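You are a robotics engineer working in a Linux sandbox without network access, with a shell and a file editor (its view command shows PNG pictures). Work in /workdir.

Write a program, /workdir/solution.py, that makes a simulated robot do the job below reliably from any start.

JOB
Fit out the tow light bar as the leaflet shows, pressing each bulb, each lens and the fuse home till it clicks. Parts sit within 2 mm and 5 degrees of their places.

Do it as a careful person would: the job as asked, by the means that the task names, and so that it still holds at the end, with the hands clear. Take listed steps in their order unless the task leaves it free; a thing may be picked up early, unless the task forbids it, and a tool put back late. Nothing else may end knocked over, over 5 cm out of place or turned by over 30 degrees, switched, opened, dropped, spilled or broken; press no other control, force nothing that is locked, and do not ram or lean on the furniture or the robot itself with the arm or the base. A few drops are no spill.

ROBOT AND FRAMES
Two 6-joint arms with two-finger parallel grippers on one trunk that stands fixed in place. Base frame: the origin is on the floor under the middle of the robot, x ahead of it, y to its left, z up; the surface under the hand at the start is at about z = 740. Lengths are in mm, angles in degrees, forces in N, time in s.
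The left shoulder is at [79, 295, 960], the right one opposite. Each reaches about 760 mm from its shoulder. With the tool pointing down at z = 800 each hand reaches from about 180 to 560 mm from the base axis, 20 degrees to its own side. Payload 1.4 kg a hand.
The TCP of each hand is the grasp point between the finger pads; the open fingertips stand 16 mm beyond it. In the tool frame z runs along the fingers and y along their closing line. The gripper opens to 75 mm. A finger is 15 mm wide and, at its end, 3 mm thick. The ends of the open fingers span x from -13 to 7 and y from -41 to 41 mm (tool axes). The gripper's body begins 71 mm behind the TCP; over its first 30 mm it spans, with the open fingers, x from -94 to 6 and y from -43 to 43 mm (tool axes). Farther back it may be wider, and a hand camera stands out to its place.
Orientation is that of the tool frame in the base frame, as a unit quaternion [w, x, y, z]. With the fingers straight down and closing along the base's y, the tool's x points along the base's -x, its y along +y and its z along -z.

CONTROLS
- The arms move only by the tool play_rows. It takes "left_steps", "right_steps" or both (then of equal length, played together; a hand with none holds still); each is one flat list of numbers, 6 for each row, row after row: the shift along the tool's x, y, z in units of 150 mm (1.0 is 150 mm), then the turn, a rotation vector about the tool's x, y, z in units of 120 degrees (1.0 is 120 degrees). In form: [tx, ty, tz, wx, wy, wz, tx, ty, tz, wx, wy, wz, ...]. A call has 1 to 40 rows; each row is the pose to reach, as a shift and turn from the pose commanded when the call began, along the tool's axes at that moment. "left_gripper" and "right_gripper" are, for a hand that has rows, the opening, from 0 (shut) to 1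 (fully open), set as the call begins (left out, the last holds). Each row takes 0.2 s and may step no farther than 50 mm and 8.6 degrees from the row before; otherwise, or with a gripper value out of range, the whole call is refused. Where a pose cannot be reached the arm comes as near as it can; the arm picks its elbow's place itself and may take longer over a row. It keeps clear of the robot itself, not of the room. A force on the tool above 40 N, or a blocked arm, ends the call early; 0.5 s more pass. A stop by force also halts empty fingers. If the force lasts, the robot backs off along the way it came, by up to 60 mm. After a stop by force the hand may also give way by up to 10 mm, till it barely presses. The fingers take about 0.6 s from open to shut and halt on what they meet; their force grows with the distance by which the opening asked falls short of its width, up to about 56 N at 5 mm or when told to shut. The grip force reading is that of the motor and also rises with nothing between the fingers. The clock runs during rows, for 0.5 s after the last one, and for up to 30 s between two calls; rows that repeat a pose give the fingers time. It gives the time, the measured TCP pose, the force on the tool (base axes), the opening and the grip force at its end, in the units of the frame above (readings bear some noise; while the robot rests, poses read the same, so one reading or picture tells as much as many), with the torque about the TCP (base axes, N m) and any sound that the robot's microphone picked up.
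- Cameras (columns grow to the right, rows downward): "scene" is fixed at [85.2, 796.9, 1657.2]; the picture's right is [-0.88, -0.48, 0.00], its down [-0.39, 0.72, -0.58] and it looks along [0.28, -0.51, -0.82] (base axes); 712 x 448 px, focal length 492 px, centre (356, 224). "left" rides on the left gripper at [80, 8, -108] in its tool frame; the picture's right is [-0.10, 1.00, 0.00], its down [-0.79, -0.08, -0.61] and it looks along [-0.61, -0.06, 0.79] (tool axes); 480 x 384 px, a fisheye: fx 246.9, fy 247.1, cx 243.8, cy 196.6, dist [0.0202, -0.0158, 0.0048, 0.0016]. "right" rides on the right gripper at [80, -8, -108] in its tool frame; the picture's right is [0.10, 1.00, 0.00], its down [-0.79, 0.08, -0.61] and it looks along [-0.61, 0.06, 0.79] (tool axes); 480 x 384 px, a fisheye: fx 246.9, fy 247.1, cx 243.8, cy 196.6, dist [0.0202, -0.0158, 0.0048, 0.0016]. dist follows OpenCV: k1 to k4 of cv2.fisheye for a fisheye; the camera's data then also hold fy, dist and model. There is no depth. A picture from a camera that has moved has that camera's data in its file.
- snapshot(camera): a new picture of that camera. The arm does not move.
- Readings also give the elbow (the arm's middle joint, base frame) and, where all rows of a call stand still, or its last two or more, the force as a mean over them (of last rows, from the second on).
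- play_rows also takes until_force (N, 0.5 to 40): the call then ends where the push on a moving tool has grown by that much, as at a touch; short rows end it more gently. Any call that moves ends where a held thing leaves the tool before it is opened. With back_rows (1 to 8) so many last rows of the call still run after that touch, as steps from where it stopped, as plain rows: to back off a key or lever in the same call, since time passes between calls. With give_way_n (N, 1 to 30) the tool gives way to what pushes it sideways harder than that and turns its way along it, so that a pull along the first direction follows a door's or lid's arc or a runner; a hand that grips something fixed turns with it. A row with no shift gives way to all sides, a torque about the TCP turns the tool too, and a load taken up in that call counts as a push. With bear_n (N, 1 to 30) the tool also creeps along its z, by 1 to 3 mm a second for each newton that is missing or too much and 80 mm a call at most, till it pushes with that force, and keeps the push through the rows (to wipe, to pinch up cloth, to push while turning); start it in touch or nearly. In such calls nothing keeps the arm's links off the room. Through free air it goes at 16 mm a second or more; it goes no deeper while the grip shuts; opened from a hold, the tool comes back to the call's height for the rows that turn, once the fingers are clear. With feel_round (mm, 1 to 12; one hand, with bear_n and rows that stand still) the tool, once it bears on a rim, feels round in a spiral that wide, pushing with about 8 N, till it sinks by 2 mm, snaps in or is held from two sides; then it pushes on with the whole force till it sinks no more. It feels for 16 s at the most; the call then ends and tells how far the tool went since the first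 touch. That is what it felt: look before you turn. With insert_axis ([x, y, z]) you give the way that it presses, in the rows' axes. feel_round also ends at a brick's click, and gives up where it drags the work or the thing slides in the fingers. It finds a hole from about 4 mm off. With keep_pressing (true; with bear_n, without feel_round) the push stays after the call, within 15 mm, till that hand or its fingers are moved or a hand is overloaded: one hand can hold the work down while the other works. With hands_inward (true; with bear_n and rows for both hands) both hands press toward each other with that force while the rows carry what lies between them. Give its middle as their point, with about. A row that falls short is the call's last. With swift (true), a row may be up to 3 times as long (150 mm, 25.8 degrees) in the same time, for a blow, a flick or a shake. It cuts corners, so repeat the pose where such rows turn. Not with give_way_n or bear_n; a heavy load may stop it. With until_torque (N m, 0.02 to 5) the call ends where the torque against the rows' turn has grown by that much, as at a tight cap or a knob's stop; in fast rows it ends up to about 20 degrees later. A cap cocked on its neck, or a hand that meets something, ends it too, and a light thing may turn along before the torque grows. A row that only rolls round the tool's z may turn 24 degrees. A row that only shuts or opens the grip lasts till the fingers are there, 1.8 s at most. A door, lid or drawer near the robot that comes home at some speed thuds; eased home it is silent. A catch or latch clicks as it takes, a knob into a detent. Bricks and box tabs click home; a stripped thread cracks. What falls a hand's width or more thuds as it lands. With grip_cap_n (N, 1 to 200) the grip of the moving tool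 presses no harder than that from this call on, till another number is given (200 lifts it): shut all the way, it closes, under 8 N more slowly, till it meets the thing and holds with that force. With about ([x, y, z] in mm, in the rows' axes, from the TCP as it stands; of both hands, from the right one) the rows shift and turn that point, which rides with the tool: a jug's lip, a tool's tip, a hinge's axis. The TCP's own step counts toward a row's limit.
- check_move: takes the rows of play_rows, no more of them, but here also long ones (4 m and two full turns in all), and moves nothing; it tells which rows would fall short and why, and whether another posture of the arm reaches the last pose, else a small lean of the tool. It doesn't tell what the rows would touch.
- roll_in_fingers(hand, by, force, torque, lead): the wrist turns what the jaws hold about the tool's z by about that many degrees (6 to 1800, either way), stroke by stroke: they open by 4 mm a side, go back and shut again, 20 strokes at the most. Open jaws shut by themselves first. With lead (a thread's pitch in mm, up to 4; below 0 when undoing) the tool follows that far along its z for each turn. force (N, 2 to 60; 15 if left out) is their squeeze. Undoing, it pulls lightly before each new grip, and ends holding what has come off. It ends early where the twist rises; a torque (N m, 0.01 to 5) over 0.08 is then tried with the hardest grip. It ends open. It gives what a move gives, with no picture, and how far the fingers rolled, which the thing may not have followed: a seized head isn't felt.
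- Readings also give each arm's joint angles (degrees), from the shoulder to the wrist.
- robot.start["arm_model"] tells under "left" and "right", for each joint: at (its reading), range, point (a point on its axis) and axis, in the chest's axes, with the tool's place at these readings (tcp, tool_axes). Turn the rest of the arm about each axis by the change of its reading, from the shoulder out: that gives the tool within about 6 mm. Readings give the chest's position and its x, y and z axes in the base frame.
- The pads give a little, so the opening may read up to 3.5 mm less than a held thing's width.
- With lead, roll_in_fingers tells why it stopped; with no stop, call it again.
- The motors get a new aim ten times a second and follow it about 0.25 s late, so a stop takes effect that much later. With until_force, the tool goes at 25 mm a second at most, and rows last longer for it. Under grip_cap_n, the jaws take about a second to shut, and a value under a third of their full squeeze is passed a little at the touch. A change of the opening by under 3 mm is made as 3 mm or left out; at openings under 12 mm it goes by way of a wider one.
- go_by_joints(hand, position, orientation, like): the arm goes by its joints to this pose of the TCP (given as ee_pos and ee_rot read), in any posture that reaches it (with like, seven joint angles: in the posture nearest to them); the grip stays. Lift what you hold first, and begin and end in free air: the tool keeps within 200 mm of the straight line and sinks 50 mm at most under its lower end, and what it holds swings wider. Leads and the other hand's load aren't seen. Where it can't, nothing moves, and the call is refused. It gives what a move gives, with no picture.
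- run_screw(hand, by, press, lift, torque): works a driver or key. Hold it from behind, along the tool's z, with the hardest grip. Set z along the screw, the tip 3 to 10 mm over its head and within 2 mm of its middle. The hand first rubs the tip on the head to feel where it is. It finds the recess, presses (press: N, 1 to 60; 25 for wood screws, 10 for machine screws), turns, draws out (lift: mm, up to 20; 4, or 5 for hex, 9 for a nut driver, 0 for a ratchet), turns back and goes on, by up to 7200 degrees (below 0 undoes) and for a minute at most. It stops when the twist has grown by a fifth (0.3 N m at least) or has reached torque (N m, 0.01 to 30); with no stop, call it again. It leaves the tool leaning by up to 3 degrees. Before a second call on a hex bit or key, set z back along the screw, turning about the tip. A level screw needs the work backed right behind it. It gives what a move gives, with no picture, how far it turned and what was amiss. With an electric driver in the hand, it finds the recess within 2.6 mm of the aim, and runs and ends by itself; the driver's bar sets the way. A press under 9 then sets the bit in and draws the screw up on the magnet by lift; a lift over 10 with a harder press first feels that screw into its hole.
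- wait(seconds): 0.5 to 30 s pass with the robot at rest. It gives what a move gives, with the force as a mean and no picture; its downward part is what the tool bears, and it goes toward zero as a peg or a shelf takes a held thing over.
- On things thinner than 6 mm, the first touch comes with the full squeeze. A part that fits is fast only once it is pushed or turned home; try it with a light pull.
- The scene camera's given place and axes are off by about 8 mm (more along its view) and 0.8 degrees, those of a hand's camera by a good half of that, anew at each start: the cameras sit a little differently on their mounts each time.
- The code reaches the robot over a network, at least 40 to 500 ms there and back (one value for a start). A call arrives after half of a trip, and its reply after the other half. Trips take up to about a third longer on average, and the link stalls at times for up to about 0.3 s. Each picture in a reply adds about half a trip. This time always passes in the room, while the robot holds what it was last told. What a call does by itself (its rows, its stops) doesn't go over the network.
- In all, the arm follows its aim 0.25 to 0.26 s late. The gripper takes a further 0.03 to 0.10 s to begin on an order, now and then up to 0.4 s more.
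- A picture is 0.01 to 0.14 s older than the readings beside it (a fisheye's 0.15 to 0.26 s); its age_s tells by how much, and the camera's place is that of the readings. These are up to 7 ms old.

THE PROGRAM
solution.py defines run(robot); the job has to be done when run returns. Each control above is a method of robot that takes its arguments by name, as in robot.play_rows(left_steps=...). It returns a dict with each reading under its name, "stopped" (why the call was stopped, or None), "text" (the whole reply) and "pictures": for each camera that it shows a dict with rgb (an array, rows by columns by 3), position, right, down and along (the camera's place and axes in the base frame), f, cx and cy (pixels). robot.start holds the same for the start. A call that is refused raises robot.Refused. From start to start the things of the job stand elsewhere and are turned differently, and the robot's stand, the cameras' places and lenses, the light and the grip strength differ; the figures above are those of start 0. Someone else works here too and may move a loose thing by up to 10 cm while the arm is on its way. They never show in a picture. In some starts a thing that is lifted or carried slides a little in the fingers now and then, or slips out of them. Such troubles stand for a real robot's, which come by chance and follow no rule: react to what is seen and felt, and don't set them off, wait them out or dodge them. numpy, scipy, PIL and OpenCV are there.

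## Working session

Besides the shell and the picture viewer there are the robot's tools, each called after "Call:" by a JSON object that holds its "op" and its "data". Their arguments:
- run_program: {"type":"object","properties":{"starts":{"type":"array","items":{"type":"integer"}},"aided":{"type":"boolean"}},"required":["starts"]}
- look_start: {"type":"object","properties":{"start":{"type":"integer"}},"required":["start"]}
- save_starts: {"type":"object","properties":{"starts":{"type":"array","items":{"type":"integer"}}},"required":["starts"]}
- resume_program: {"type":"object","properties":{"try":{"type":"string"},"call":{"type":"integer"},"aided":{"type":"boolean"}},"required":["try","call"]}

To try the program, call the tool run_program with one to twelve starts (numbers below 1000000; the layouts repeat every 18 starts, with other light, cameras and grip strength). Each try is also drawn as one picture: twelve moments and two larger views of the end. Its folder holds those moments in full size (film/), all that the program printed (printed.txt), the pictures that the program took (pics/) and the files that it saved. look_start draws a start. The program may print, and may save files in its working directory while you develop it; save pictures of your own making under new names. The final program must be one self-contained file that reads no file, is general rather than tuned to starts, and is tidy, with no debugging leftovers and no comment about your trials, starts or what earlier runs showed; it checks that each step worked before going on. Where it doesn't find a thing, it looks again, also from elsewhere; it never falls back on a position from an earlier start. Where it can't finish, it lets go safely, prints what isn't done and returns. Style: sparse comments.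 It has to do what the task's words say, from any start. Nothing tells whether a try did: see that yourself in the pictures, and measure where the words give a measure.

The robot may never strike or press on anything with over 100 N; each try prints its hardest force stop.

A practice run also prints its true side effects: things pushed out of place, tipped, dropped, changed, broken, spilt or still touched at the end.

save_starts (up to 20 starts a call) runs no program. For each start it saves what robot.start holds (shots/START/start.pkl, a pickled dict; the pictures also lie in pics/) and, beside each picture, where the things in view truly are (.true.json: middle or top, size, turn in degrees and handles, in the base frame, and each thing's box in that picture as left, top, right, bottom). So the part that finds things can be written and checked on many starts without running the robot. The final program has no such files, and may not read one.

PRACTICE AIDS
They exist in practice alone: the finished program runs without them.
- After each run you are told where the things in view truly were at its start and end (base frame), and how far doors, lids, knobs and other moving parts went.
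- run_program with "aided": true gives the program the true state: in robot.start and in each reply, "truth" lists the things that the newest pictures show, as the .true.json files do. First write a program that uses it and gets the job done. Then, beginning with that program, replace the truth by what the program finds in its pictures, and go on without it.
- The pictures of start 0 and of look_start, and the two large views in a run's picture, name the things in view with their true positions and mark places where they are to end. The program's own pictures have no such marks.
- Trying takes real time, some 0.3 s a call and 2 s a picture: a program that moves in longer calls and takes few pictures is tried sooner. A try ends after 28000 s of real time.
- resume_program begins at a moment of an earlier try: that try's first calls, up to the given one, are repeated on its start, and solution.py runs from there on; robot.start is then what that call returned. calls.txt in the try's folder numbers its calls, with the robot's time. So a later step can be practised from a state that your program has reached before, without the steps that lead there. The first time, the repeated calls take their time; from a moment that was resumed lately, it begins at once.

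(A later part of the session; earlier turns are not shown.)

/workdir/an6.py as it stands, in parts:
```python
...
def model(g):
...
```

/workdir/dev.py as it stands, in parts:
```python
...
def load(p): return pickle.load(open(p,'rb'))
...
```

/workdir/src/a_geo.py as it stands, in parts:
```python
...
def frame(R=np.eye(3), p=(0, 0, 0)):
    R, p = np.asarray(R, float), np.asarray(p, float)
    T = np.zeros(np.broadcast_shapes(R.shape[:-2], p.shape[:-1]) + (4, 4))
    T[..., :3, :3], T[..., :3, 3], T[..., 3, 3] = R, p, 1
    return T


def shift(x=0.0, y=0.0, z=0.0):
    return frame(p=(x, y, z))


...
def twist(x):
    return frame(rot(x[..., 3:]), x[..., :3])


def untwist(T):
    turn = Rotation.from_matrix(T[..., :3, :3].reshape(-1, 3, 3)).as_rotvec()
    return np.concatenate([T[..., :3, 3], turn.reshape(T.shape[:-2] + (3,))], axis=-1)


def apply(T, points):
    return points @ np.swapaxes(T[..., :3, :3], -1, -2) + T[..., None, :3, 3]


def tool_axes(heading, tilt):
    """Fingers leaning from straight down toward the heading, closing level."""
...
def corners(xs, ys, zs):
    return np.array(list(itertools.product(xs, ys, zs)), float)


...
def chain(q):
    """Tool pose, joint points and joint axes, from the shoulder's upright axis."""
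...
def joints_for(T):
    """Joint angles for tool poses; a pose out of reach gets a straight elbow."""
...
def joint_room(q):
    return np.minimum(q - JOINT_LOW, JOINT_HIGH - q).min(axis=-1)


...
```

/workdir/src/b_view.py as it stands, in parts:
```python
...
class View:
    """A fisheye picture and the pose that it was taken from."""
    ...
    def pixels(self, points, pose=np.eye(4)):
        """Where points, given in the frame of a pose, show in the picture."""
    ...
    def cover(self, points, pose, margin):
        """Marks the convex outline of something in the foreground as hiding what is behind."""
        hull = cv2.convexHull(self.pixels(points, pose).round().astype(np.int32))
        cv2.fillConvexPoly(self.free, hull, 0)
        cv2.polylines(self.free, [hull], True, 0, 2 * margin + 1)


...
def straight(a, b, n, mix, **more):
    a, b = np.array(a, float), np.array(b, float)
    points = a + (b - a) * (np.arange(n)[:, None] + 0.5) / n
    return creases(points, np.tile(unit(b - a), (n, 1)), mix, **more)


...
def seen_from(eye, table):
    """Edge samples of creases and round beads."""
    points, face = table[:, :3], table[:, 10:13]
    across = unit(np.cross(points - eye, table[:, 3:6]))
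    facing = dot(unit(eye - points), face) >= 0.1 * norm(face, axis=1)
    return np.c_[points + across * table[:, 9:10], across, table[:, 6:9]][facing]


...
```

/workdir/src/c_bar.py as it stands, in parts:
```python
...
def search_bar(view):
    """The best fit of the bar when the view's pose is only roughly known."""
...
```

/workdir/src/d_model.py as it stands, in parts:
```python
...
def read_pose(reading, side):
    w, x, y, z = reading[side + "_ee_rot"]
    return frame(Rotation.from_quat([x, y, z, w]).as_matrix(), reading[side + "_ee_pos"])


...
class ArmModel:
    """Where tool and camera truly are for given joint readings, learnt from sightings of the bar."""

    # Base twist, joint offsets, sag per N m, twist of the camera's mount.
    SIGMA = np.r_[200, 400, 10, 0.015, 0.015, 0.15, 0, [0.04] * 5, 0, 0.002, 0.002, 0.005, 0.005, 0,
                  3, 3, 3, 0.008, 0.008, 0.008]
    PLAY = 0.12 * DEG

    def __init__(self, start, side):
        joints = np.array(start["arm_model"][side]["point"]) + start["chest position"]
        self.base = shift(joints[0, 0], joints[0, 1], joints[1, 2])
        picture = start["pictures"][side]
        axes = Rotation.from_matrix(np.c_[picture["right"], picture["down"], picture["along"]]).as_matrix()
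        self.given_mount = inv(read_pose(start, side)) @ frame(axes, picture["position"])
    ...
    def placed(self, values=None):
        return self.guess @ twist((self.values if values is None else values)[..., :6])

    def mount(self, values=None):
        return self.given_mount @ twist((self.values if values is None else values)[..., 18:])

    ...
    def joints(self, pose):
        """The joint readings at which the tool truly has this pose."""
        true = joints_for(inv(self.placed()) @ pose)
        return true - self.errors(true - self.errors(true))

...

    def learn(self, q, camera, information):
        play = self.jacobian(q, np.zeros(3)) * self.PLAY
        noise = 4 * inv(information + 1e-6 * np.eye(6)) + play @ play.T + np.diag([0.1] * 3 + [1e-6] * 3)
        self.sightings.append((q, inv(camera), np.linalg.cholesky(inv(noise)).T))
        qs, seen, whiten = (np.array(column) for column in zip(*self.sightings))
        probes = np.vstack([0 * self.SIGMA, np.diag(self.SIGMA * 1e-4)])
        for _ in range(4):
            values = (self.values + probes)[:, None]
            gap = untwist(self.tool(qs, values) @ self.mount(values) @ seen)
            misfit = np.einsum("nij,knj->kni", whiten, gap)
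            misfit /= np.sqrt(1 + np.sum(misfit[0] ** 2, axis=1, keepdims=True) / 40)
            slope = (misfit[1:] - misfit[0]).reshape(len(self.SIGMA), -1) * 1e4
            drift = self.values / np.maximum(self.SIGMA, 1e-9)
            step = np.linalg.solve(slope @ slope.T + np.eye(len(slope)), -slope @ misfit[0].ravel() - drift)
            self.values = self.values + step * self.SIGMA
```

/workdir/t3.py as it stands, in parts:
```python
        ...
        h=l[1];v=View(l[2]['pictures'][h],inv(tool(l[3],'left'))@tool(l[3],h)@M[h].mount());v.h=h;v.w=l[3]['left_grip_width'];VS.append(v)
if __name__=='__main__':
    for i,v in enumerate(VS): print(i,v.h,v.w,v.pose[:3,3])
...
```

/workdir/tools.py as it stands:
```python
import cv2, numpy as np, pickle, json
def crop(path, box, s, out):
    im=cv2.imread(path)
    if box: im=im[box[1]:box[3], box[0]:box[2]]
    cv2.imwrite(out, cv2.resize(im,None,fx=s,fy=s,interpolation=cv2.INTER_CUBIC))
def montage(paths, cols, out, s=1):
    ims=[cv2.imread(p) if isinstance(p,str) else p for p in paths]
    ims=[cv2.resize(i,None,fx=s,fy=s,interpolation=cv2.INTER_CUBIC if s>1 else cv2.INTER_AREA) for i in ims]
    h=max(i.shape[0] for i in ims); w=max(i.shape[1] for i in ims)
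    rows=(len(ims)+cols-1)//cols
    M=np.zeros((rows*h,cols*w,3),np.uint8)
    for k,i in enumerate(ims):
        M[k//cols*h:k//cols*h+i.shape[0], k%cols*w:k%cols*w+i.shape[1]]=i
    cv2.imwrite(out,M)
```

```bash
cd /workdir; cat > src/d_hand.py <<'EOF'


# ---------------------------------------------------------------- the hand

FULL_OPENING = 75.0
FINGER_FRONT = 6.0
# Sections of a finger in tool axes: z, x of the back edge, inner and outer face beyond the half opening.
FINGER = np.array([[12.5, -5, 0, 2.7], [1.5, -14, -0.2, 4.6], [-13.5, -29, 0.8, 7.2], [-31.5, -48, 2.6, 14.6],
                   [-47.5, -75, 3.7, 21.4], [-55, -94, 4.2, 24], [-72, -94, 4.5, 24]])
FINGERTIP = FINGER[0, 0]


def finger_outline(opening):
    rows = []
    for side in (1, -1):
        line = [(back, side * (opening / 2 + inner), z) for z, back, inner, _ in FINGER[3::-1]]
        line.append((FINGER_FRONT, side * opening / 2, FINGERTIP))
        line += [(FINGER_FRONT, side * (opening / 2 + outer), z) for z, _, _, outer in FINGER[:5]]
        line = line[::-side]
        rows += [straight(a, b, 5, (1, 0, 0)) for a, b in zip(line, line[1:])]
    return np.vstack(rows)


def cover_hand(view, tool, opening):
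    for side in (1, -1):
        sections = [corners((back, FINGER_FRONT), side * (opening / 2 + np.array([inner, outer])), (z,))
                    for z, back, inner, outer in FINGER]
        for a, b in zip(sections, sections[1:]):
            view.cover(np.vstack([a, b]), tool, 2)
    view.cover(corners((-94, 8), np.linspace(-43, 43, 5), (-64, -110)), tool, 3)


def hand_spheres(opening, mount):
    """Points and balls (x, y, z, radius) that stand for fingers, body and camera."""
    rows = []
    for z in (12.5, 7, 1.5, -6, -13.5, -22, -31.5, -40, -47.5, -55, -72):
        back, inner, outer = (np.interp(-z, -FINGER[:, 0], FINGER[:, k]) for k in (1, 2, 3))
        xs = np.linspace(back, FINGER_FRONT, 3 + int(-back / 18))
        faces = opening / 2 + np.array([inner, outer] if z > -35 else [outer])
        rows += [(x, y, z, 0) for x in xs for y in np.r_[faces, -faces]]
    rows += [(x, y, -82, 15) for x in (-80, -56, -32, -8) for y in (-29, 0, 29)]
    rows += [(-44, 0, -115, 32), (-44, 0, -145, 32), (-80, 0, -105, 22)]
    camera = mount[:3, 3] - 11 * mount[:3, 2]
    rows += [(*camera, 19)] + [(*(camera + share * ((-14, 0, -135) - camera)), 10) for share in (0.25, 0.5, 0.75)]
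    return np.array(rows, float)
EOF
git init -q 2>/dev/null; mv src/d_model.py src/e_model.py
python - <<'EOF'
s=open('/workdir/src/e_model.py').read()
s=s.replace("""    # Base twist, joint offsets, sag per N m, twist of the camera's mount.""","""    # Twist of the base, joint offsets, sag per N m, twist of the camera's mount about the TCP.""")
s=s.replace("3, 3, 3, 0.008, 0.008, 0.008]","0.4, 0.4, 0.5, 0.008, 0.008, 0.008]")
s=s.replace("return self.given_mount @ twist((self.values if values is None else values)[..., 18:])","return twist((self.values if values is None else values)[..., 18:]) @ self.given_mount")
s=s.replace("""    def learn(self, q, camera, information):""","""    def learn_mount(self, picture, opening):
        view, outline = View(picture, self.given_mount), finger_outline(opening)
        sigma = [4, 4, 4, 0.008, 0.008, 0.008]
        fits = [Fit([view], shift(*guess), lambda _, pose: seen_from(view.eye(pose), outline), sigma,
                    (8, 5, 3, 2, 1.5, 1.5), 5) for guess in corners((-4, 4), (-4, 4), (-4, 4))]
        best = max(fits, key=lambda fit: fit.hits)
        if best.share > 0.45:
            self.given_mount = inv(best.pose) @ self.given_mount
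        return best.share > 0.45

    def learn(self, q, camera, information):""")
open('/workdir/src/e_model.py','w').write(s)
EOF
cat > src/h_arm.py <<'EOF'


# ------------------------------------------------------------------ motion

class Trouble(Exception):
    """A step did not go as planned."""


def between(a, b, stride, turn=7.5 * DEG):
    """Poses on the straight way from a to b, without a."""
    gap = untwist(inv(a) @ b)
    n = int(max(norm(gap[:3]) / stride, norm(gap[3:]) / turn)) + 1
    return a @ twist(np.outer(np.arange(1, n + 1) / n, gap))


class Arm:
    ROW_UNITS = np.repeat([150, 120 * DEG], 3)

    def __init__(self, robot, side):
        self.robot, self.side = robot, side
        self.outward = 1 if side == "left" else -1
        self.model = ArmModel(robot.start, side)
        self.reading = robot.start
        self.aim = read_pose(robot.start, side)
        self.fix = np.eye(4)
        self.sounds = ""

    @property
    def q(self):
        return joints_for(inv(self.model.base) @ read_pose(self.reading, self.side))

    @property
    def pose(self):
        return self.fix @ self.model.tool(self.q)

    @property
    def opening(self):
        return self.reading[self.side + "_grip_width"]

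    @property
    def force(self):
        return np.array(self.reading.get(self.side + "_mean force", self.reading[self.side + "_ft_force"]))

    def aim_at(self, q):
        return self.model.base @ chain(q)[0]

    def aim_for(self, pose):
        return self.aim_at(self.model.joints(inv(self.fix) @ pose))

    def play(self, aims, opening=None, **options):
        """Plays poses, given in the robot's own frame, as rows."""
        if opening is not None:
            options[self.side + "_gripper"] = float(np.clip(opening / FULL_OPENING, 0, 1))
        aims = np.asarray(aims)
        for first in range(0, len(aims), 20):
            batch = aims[first:first + 20]
            rows = untwist(inv(self.aim) @ batch) / self.ROW_UNITS
            self.reading = self.robot.play_rows(**{self.side + "_steps": rows.ravel().tolist()}, **options)
            self.aim = batch[-1]
            self.sounds += self.reading["text"]
            if self.reading["stopped"]:
                self.aim = read_pose(self.reading, self.side)
                raise Trouble(f"the {self.side} arm was stopped: {self.reading['stopped']}")

    def glide(self, pose, stride=20.0, **options):
        """Moves straight by what the tool lacks of the pose, so that its lag is made up for."""
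        goal = self.aim_for(pose) @ inv(read_pose(self.reading, self.side)) @ self.aim
        self.play(list(between(self.aim, goal, stride)) + [goal], **options)

    def settle(self, pose, within=0.6, tries=4):
        for _ in range(tries):
            gap = untwist(inv(self.pose) @ pose)
            if norm(gap[:3]) < within and norm(gap[3:]) < 0.8 * DEG:
                break
            self.glide(self.pose @ twist(0.8 * gap))

    def follow(self, waypoints, stride=35.0, **options):
        """Goes through joint readings, evenly in the joints."""
        self.fix = np.eye(4)
        aims, q = [self.aim], self.q
        for goal in waypoints:
            fine = self.aim_at(np.linspace(q, goal, 200))
            steps = untwist(inv(fine[:-1]) @ fine[1:])
            rows = np.r_[0, np.cumsum(np.maximum(norm(steps[:, :3], axis=1) / stride, norm(steps[:, 3:], axis=1) / (7 * DEG)))]
            for aim in fine[np.searchsorted(rows, np.linspace(0, rows[-1], int(rows[-1]) + 2)[1:] - 1e-9)]:
                aims += list(between(aims[-1], aim, 48.0, 8.4 * DEG))
            q = goal
        self.play(aims[1:] + aims[-1:] * 2, **options)

    def grip(self, opening, rows=4, **options):
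        self.play([self.aim] * rows, opening, **options)

    def look(self):
        tool = self.pose
        picture = self.robot.snapshot(camera=self.side)["pictures"][self.side]
        view = View(picture, tool @ self.model.mount())
        view.picture = picture
        cover_hand(view, tool, self.opening)
        return view
EOF
cat > build.py <<'EOF'
"""python build.py [tail.py]: concatenates src (+ an experiment tail) + dev logging; 'final' leaves logging out."""
import glob,sys
a=sys.argv[1:]
files=sorted(glob.glob('/workdir/src/[a-z]_*.py'))
s=''.join(open(f).read() for f in files)
if a!=['final']:
    for t in a: s+='\n\n'+open(t).read()
    s+=open('/workdir/devtail.py').read()
open('/workdir/solution.py','w').write(s)
compile(s,'solution.py','exec');print(len(s.splitlines()),'lines')
EOF
cat > devtail.py <<'EOF'


import pickle, traceback
np.set_printoptions(linewidth=200, suppress=True, precision=1)
class Logged:
    def __init__(s, robot):
        s.robot, s.start, s.Refused, s.log = robot, robot.start, robot.Refused, []
    def __getattr__(s, name):
        def call(**kw):
            try:
                r = getattr(s.robot, name)(**kw)
            except s.Refused as e:
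                s.log.append((name, kw, {'refused': str(e)}))
                raise
            s.log.append((name, kw, r))
            return r
        return call
_run = run
NOTES = {}
def run(robot):
    robot = Logged(robot)
    try:
        _run(robot)
    except Exception:
        print(traceback.format_exc()[-1500:])
    finally:
        pickle.dump((robot.start, robot.log), open('calls.pkl', 'wb'))
        pickle.dump(NOTES, open('notes.pkl', 'wb'))
EOF
cat > x_common.py <<'EOF'
def quick_cal(arm, n=7):
    m = arm.model
    print('mount', m.learn_mount(arm.robot.start['pictures'][arm.side], arm.opening))
    s = arm.outward
    for k, (p, hd, tilt) in enumerate([((-170, 90*s, 230), -15*s, 10), ((-150, 0, 150), -40*s, 25), ((-100, 170*s, 140), -70*s, 5), ((-60, 40*s, 130), 0, 30), ((-170, 150*s, 220), 20*s, 15), ((-110, -60*s, 140), 35*s, 15), ((-90, 100*s, 200), -20*s, -10)][:n]):
        arm.follow([m.joints(frame(tool_axes(hd*DEG, tilt*DEG), p))])
        v = arm.look(); f = search_bar(v)
        if f.hits > 80 and f.share > .5: m.learn(arm.q, inv(f.pose) @ v.pose, f.information)
        else: print('bad view', k, f.hits, f.share)
    print('last', untwist(f.pose)[:3])
def park(arm):
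    q = arm.q; q[0] = arm.outward*50*DEG
    arm.follow([q])
def truth(arm, r):
    B = arm.model.placed() @ inv(arm.model.base)
    return [(t['name'], apply(B, np.array([t['centre']]))[0], t['yaw']) for t in r['truth']]
EOF
cat > x1.py <<'EOF'
def run(robot):
    L, R = Arm(robot, 'left'), Arm(robot, 'right')
    park(R); park(L)
    quick_cal(L)
    m = L.model; NOTES['views'] = V = []
    spots = dict(amber=(433, 246), bulb=(359, 287), bulb2=(284, -14), cup=(422, 424), red=(200, 203))
    B = m.placed() @ inv(m.base)
    for name in ('amber', 'bulb', 'cup'):
        p = apply(B, np.array([[*spots[name], 755.]]))[0]
        for hd, tilt, dist, lift in ((0, 20, 45, 45), (0, -15, 25, 50), (70, 10, 40, 50), (-80, 25, 45, 50), (-100, -25, 20, 60), (30, 40, 50, 55), (100, 30, 50, 50)):
            Rr = tool_axes(hd*DEG, tilt*DEG)
            T = frame(Rr, p + UP*(lift + (20 if name == 'amber' else 0)) + 0*Rr[:, 0])
            q = m.joints(T)
            if joint_room(q) < 3*DEG or apply(inv(B) @ T, m.mount()[None, :3, 3])[0, 0] < 200: continue
            L.follow([m.joints(shift(z=40) @ L.pose), m.joints(shift(z=40) @ T), q])
            v = L.look(); V.append((name, v.picture, v.pose, L.q, L.pose))
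        L.follow([m.joints(shift(z=90) @ L.pose)])
    NOTES['L'] = (m.values, m.given_mount, m.sightings)
    print(L.reading['text'])
    L.follow([m.joints(frame(tool_axes(0, 0), (-200, 300, 240)))]); park(L)
    quick_cal(R); m = R.model
    B = m.placed() @ inv(m.base)
    for name, xy in (('fuse', (357, -234)), ('white', (590, -535))):
        p = apply(B, np.array([[*xy, 755.]]))[0]
        for hd, tilt, lift in ((0, 20, 55), (0, -15, 60), (70, 10, 60), (-80, 25, 60), (-100, -25, 70), (30, 40, 65), (-30, 40, 55), (-25, 20, 45)):
            T = frame(tool_axes(hd*DEG, tilt*DEG), p + UP*(lift + 10))
            q = m.joints(T)
            if joint_room(q) < 3*DEG: continue
            R.follow([m.joints(shift(z=40) @ R.pose), m.joints(shift(z=40) @ T), q])
            v = R.look(); V.append((name, v.picture, v.pose, R.q, R.pose))
        R.follow([m.joints(shift(z=90) @ R.pose)])
    NOTES['R'] = (m.values, m.given_mount, m.sightings)
EOF
python build.py x_common.py x1.py
```

```text
658 lines
```

Call:
{"op": "run_program", "data": {"starts": [3], "aided": true}}

```text
start 3: the program ran to its end; ended at 52 s after 42 calls; force stops 1, the hardest at 41 N; side effects: none; picture: runs/008_start3/film.png
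truly, at the start (base frame, mm): reflector cup middle [422.0, 424.0, 748.0], turned -14.0 degrees; reflector cup middle [583.0, 368.0, 748.0], turned -35.0 degrees; reflector cup middle [581.0, -160.0, 748.0], turned 175.0 degrees; reflector cup middle [589.0, 199.0, 748.0], turned -44.0 degrees; reflector cup middle [610.0, -367.0, 748.0], turned -135.0 degrees; push-in bulb middle [592.0, 315.0, 751.0], turned 85.0 degrees; amber beehive lens middle [416.0, -314.0, 768.0], turned 61.0 degrees; push-in bulb middle [359.0, 287.0, 751.0], turned 128.0 degrees; red beehive lens middle [200.0, 203.0, 768.0], turned 90.0 degrees; push-in bulb middle [284.0, -14.0, 751.0], turned -179.0 degrees; white beehive lens middle [590.0, -535.0, 768.0], turned 160.0 degrees; push-in bulb middle [346.0, -185.0, 751.0], turned -2.0 degrees; red beehive lens middle [574.0, 32.0, 768.0], turned 65.0 degrees; push-in bulb middle [288.0, -126.0, 751.0], turned -125.0 degrees; amber beehive lens middle [433.0, 246.0, 768.0], turned 137.0 degrees; green fuse middle [357.0, -234.0, 744.0], turned 11.0 degrees
truly, at the end (base frame, mm): reflector cup middle [583.0, 368.0, 748.0], turned -35.0 degrees; reflector cup middle [581.0, -160.0, 748.0], turned 175.0 degrees; reflector cup middle [589.0, 199.0, 748.0], turned -44.0 degrees; reflector cup middle [610.0, -367.0, 748.0], turned -135.0 degrees; push-in bulb middle [592.0, 315.0, 751.0], turned 85.0 degrees; amber beehive lens middle [416.0, -314.0, 768.0], turned 61.0 degrees; push-in bulb middle [359.0, 287.0, 751.0], turned 128.0 degrees; push-in bulb middle [284.0, -14.0, 751.0], turned -179.0 degrees; white beehive lens middle [590.0, -535.0, 768.0], turned 160.0 degrees; push-in bulb middle [347.0, -197.0, 751.0], turned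 -71.0 degrees; red beehive lens middle [574.0, 32.0, 768.0], turned 65.0 degrees; push-in bulb middle [288.0, -126.0, 751.0], turned -125.0 degrees; amber beehive lens middle [433.0, 246.0, 768.0], turned 137.0 degrees; green fuse middle [357.0, -234.0, 744.0], turned 11.0 degrees; bulb block middle [393.0, -38.0, 749.0], turned -90.0 degrees; light bar leaflet middle [741.0, -17.0, 873.0], turned -92.0 degrees
mount True
last [0.4 1.1 0.4]
Traceback (most recent call last):
  File "solution.py", line 653, in run
    _run(robot)
    ~~~~^^^^^^^
  File "solution.py", line 613, in run
    L.follow([m.joints(shift(z=40) @ L.pose), m.joints(shift(z=40) @ T), q])
    ~~~~~~~~^^^^^^^^^^^^^^^^^^^^^^^^^^^^^^^^^^^^^^^^^^^^^^^^^^^^^^^^^^^^^^^^
  File "solution.py", line 567, in follow
    self.play(aims[1:] + aims[-1:] * 2, **options)
    ~~~~~~~~~^^^^^^^^^^^^^^^^^^^^^^^^^^^^^^^^^^^^^
  File "solution.py", line 542, in play
    raise Trouble(f"the {self.side} arm was stopped: {self.reading['stopped']}")
<run_path>.Trouble: the left arm was stopped: stopped in row 3 (left hand): the force on the tool passed its limit at 41 N (the readings are from after the stop); the commanded pose is now the measured one
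```

```bash
cd /workdir; tail -8 runs/008_start3/calls.txt | cut -c1-200; python -c "
from dev import *
S,L=load('runs/008_start3/calls.pkl')
for n,kw,r in L[-5:]:
    if n=='play_rows': print(len(kw['left_steps'])//6,r['left_ee_pos'],r['left_joint angles'],r['left_ft_force'],r['left_elbow'])
print(L[-1][2]['text'][:900]);print(np.array(L[-1][1]['left_steps']).reshape(-1,6)[:6]*[150,150,150,120,120,120])
for i,(n,kw,r) in enumerate(L):
    for t in r.get('truth',[]):
        if 'bulb' in t['name'] and abs(t['centre'][1]+190)<20 and i%4==1: print(i,t['centre'],t['yaw'],end=';')
"
```

```text
35 44.3 s snapshot
36 45.2 s play_rows
37 47.4 s play_rows
38 47.6 s snapshot
39 48.7 s play_rows
40 50.4 s play_rows
41 50.5 s snapshot
42 51.7 s play_rows
20 [316.4, -111.7, 756.6] [56.0, 54.9, 0.0, 75.1, 37.7, 95.1, 47.4] [2.9, 1.5, 26.4] [192.1, 104.0, 1112.1]
5 [321.1, -105.6, 750.0] [54.6, 55.6, 0.0, 75.5, 37.6, 93.9, 51.0] [-3.3, 3.5, 38.3] [197.9, 106.0, 1108.9]
20 [311.3, -100.6, 757.4] [57.3, 51.8, 0.0, 80.8, 34.4, 99.1, 45.9] [-0.4, 2.7, 7.8] [182.9, 108.0, 1123.1]
t: 51.7
left_ee_pos: [311.3, -100.6, 757.4]
left_ee_rot: [0.132, 0.09, 0.986, -0.039]
left_ft_force: [-0.4, 2.7, 7.8]
left_torque: [0.37, -0.06, 0.0]
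left_grip_width: 74.9
left_grasp_force: 0.0
left_joint angles: [57.3, 51.8, 0.0, 80.8, 34.4, 99.1, 45.9]
left_elbow: [182.9, 108.0, 1123.1]
left hand out of reach, approached as far as the arm can: row 3 (row 3: the arm would meet the robot's body; short by 20.0 mm and 4.0 degrees)
right_ee_pos: [259.2, -490.5, 1022.7]
right_ee_rot: [-0.002, 0.705, 0.709, 0.002]
right_ft_force: [0.1, -0.1, -0.4]
right_torque: [-0.03, 0.01, 0.01]
right_grip_width: 74.9
right_grasp_force: 0.1
right_joint angles: [-49.7, 8.7, 0.0, 85.5, 86.0, 89.9, 40.0]
right_elbow: [98.9, -346.0, 1221.0]
left joints allow a turn about the tool's z of: [170.0, -70.0]
chest position: [-0.1, -0.1, 960.0]
chest axes: [[1.0, 0.0, 0.0001], [0.0, 1.0, -0.0001], [-0.0001, 0.0001, 1.
[[ 41.24 -11.39  -0.13   1.66   0.09   7.96]
 [ 82.49 -22.78  -0.25   3.32   0.18  15.93]
 [123.73 -34.17  -0.38   4.99   0.27  23.89]
 [164.98 -45.56  -0.5    6.65   0.36  31.85]
 [206.22 -56.95  -0.63   8.31   0.46  39.81]
 [247.46 -68.34  -0.75   9.97   0.55  47.78]]
1 [346.0, -185.0, 751.0] -2.0;5 [346.0, -185.0, 751.0] -2.0;9 [346.0, -185.0, 751.0] -2.0;13 [346.0, -185.0, 751.0] -2.0;17 [346.0, -185.0, 751.0] -2.0;21 [346.0, -185.0, 751.0] -2.0;25 [346.0, -185.0, 751.0] -2.0;29 [346.0, -185.0, 751.0] -2.0;33 [347.0, -197.0, 751.0] -71.0;37 [347.0, -197.0, 751.0] -71.0;41 [347.0, -197.0, 751.0] -71.0;
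```

View /workdir/runs/008_start3/film.png

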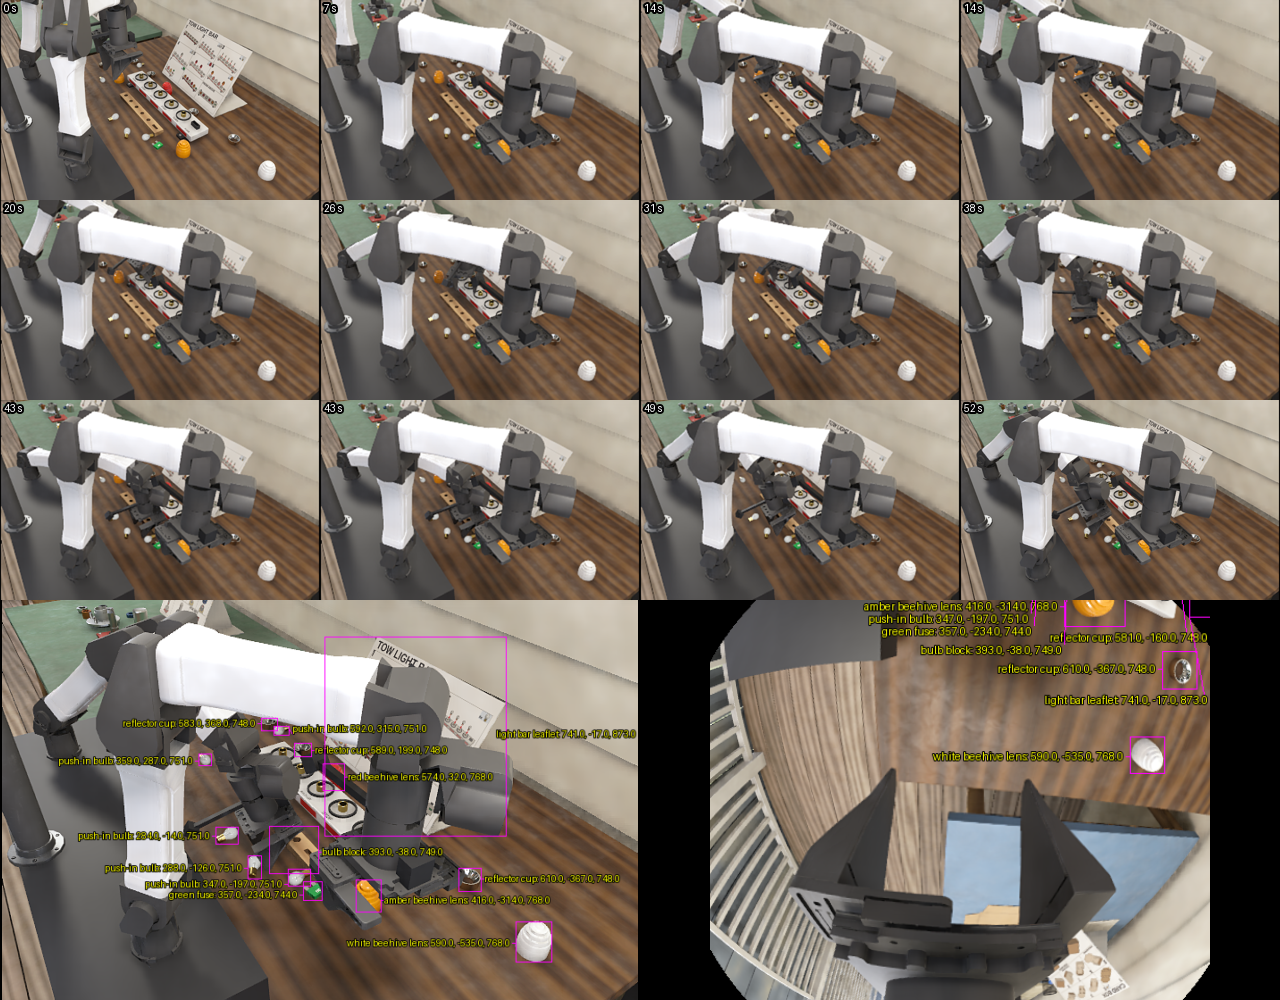

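```bash
cd /workdir; python -c "
from dev import *
S,L=load('runs/008_start3/calls.pkl')
for i,(n,kw,r) in enumerate(L):
    if n=='play_rows' and 'left_steps' in kw and i>20: print(i,len(kw['left_steps'])//6,r['left_ee_pos'],r['left_joint angles'],[l[:230] for l in r['text'].split('\n') if 'reach' in l and i<30])
"
```

```text
22 20 [365.4, -60.7, 900.2] [47.9, 59.3, 0.0, 33.1, 88.0, 98.1, 62.7] ['left hand out of reach, approached as far as the arm can: row 2 (row 2: joint 4 at its end (1 is at the shoulder); short by 48.0 mm and 8.0 degrees)']
23 7 [314.7, -52.4, 854.7] [55.1, 45.7, 0.0, 68.5, 64.6, 104.0, 50.8] []
25 20 [354.7, -78.4, 849.1] [52.8, 68.3, 0.0, 27.6, 87.3, 104.9, 60.2] ['left hand out of reach, approached as far as the arm can: row 2 (row 2: joint 4 at its end (1 is at the shoulder); short by 17.0 mm and 4.0 degrees)']
26 10 [293.5, -10.2, 768.1] [53.9, 51.6, 0.0, 80.4, 52.8, 97.7, 22.3] []
28 20 [370.1, -105.8, 781.0] [52.0, 79.8, 0.0, 19.7, 78.5, 99.4, 48.1] ["left hand out of reach, approached as far as the arm can: row 4 (row 4: the arm can't take that pose from this posture; short by 9.0 mm and 2.0 degrees)"]
29 4 [364.4, -105.8, 776.2] [52.7, 68.1, 0.0, 44.2, 62.7, 100.1, 49.5] []
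31 12 [333.2, -131.6, 763.0] [56.4, 83.3, 0.0, 17.0, 78.6, 97.7, 49.8] []
32 20 [332.7, -132.7, 761.8] [56.6, 83.3, 0.0, 17.1, 78.3, 97.8, 49.8] []
33 1 [332.7, -132.7, 761.9] [56.6, 83.3, 0.0, 17.1, 78.3, 97.8, 49.8] []
35 20 [332.7, -132.9, 762.0] [56.7, 84.1, 0.0, 15.4, 79.2, 98.2, 49.8] []
36 7 [320.6, -104.0, 761.8] [52.9, 50.8, 0.0, 83.1, 30.2, 88.8, 46.4] []
38 20 [316.4, -111.7, 756.6] [56.0, 54.9, 0.0, 75.1, 37.7, 95.1, 47.4] []
39 5 [321.1, -105.6, 750.0] [54.6, 55.6, 0.0, 75.5, 37.6, 93.9, 51.0] []
41 20 [311.3, -100.6, 757.4] [57.3, 51.8, 0.0, 80.8, 34.4, 99.1, 45.9] []
```

```bash
cd /workdir; python - <<'EOF'
s=open('src/h_arm.py').read()
s=s.replace("""            if self.reading["stopped"]:
                self.aim = read_pose(self.reading, self.side)
                raise Trouble(f"the {self.side} arm was stopped: {self.reading['stopped']}")
""","""            short = [line for line in self.reading["text"].splitlines() if "out of reach" in line]
            if self.reading["stopped"] or short:
                self.aim = read_pose(self.reading, self.side)
                raise Trouble(f"{self.side} arm: {self.reading['stopped'] or short[0]}")
""")
s=s.replace("""        for goal in waypoints:
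""","""        for goal in np.clip(waypoints, JOINT_LOW, JOINT_HIGH):
""")
open('src/h_arm.py','w').write(s)
s=open('x1.py').read()
s=s.replace("if joint_room(q) < 3*DEG","if joint_room(m.joints(shift(z=40) @ T)) < 0 or joint_room(q) < 3*DEG").replace("(30, 40, 50, 55)","(30, 30, 50, 55)")
open('x1.py','w').write(s)
EOF
python build.py x_common.py x1.py
```

```text
659 lines
```

Call:
{"op": "run_program", "data": {"starts": [3], "aided": true}}

```text
start 3: the program ran to its end; ended at 199 s after 103 calls; force stops 0; side effects: none; picture: runs/009_start3/film.png
truly, at the start (base frame, mm): reflector cup middle [422.0, 424.0, 748.0], turned -14.0 degrees; reflector cup middle [583.0, 368.0, 748.0], turned -35.0 degrees; reflector cup middle [581.0, -160.0, 748.0], turned 175.0 degrees; reflector cup middle [589.0, 199.0, 748.0], turned -44.0 degrees; reflector cup middle [610.0, -367.0, 748.0], turned -135.0 degrees; push-in bulb middle [592.0, 315.0, 751.0], turned 85.0 degrees; amber beehive lens middle [416.0, -314.0, 768.0], turned 61.0 degrees; push-in bulb middle [359.0, 287.0, 751.0], turned 128.0 degrees; red beehive lens middle [200.0, 203.0, 768.0], turned 90.0 degrees; push-in bulb middle [284.0, -14.0, 751.0], turned -179.0 degrees; white beehive lens middle [590.0, -535.0, 768.0], turned 160.0 degrees; push-in bulb middle [346.0, -185.0, 751.0], turned -2.0 degrees; red beehive lens middle [574.0, 32.0, 768.0], turned 65.0 degrees; push-in bulb middle [288.0, -126.0, 751.0], turned -125.0 degrees; amber beehive lens middle [433.0, 246.0, 768.0], turned 137.0 degrees; green fuse middle [357.0, -234.0, 744.0], turned 11.0 degrees
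truly, at the end (base frame, mm): reflector cup middle [422.0, 424.0, 748.0], turned -14.0 degrees; reflector cup middle [583.0, 368.0, 748.0], turned -35.0 degrees; reflector cup middle [581.0, -160.0, 748.0], turned 175.0 degrees; reflector cup middle [610.0, -367.0, 748.0], turned -135.0 degrees; push-in bulb middle [592.0, 315.0, 751.0], turned 85.0 degrees; amber beehive lens middle [416.0, -314.0, 768.0], turned 61.0 degrees; push-in bulb middle [359.0, 287.0, 751.0], turned 128.0 degrees; red beehive lens middle [200.0, 203.0, 768.0], turned 90.0 degrees; white beehive lens middle [590.0, -535.0, 768.0], turned 160.0 degrees; push-in bulb middle [346.0, -185.0, 751.0], turned -2.0 degrees; red beehive lens middle [574.0, 32.0, 768.0], turned 65.0 degrees; push-in bulb middle [288.0, -126.0, 751.0], turned -125.0 degrees; amber beehive lens middle [433.0, 246.0, 768.0], turned 137.0 degrees; green fuse middle [357.0, -234.0, 744.0], turned 11.0 degrees
mount True
last [0.3 0.9 0.5]
t: 123.0
left_ee_pos: [422.9, 415.4, 895.0]
left_ee_rot: [-0.135, 0.743, -0.63, -0.182]
left_ft_force: [-0.6, -0.1, 0.9]
left_mean force: [-0.25, -0.02, -0.24]
left_torque: [-0.01, -0.03, 0.05]
left_grip_width: 74.9
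left_grasp_force: 0.1
left_joint angles: [-12.5, 26.4, 0.0, 90.8, 63.0, 116.2, 86.9]
left_elbow: [194.1, 330.0, 1196.0]
right_ee_pos: [261.4, -494.8, 1022.0]
right_ee_rot: [0.011, 0.706, 0.708, 0.001]
right_ft_force: [-0.7, 0.0, 0.0]
right_mean force: [0.27, -0.21, -0.06]
right_torque: [0.04, 0.02, 0.03]
right_grip_width: 74.9
right_grasp_force: 0.1
right_joint angles: [-50.0, 8.4, 0.0, 85.9, 84.5, 89.8, 39.9]
right_elbow: [97.9, -345.0, 1221.0]
left joints allow a turn about the tool's z of: [210.0, -30.0]
chest position: [0.0, -0.1, 960.0]
chest axes: [[1.0, 0.0, 0.0], [0.0, 1.0, 0.0], [0.0, 0.0, 1.0]]
mount True
last [ 1.  -0.3  0.9]
```

```bash
cd /workdir; cat > t7.py <<'EOF'
from dev import *
N=load('runs/009_start3/notes.pkl');S,L=load('runs/009_start3/calls.pkl')
M={}
for h,k in (('left','L'),('right','R')):
    m=M[h]=ArmModel(S,h);m.values,m.given_mount,m.sightings=N[k]
spots=dict(amber=(433,246,768),bulb=(359,287,751),cup=(422,424,748),fuse=(357,-234,744),white=(590,-535,768))
G={}
for name,p,pose,q,tool in N['views']:
    v=View(p,pose);cover_hand(v,tool,75);v.tool=tool;G.setdefault(name,[]).append(v)
def spot(name):
    m=M['right' if name in('fuse','white') else 'left'];return apply(m.placed()@inv(m.base),np.array([spots[name]],float))[0]
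def patch(v,p,r=55,s=3):
    u=v.pixels(p[None])[0].astype(int);im=cv2.copyMakeBorder(v.rgb[...,::-1].clip(0,255).astype(np.uint8),200,200,200,200,0);u=u.clip(-100,560)+200
    return cv2.resize(im[u[1]-r:u[1]+r,u[0]-r:u[0]+r],None,fx=s,fy=s,interpolation=cv2.INTER_CUBIC)
if __name__=='__main__':
    print({k:len(v) for k,v in G.items()})
    montage([patch(v,spot(k),52,2.6) for k in G for v in G[k]],7,'v/a.png')
EOF
python t7.py
```

```text
{'amber': 6, 'bulb': 6, 'cup': 7, 'fuse': 8, 'white': 2}
```

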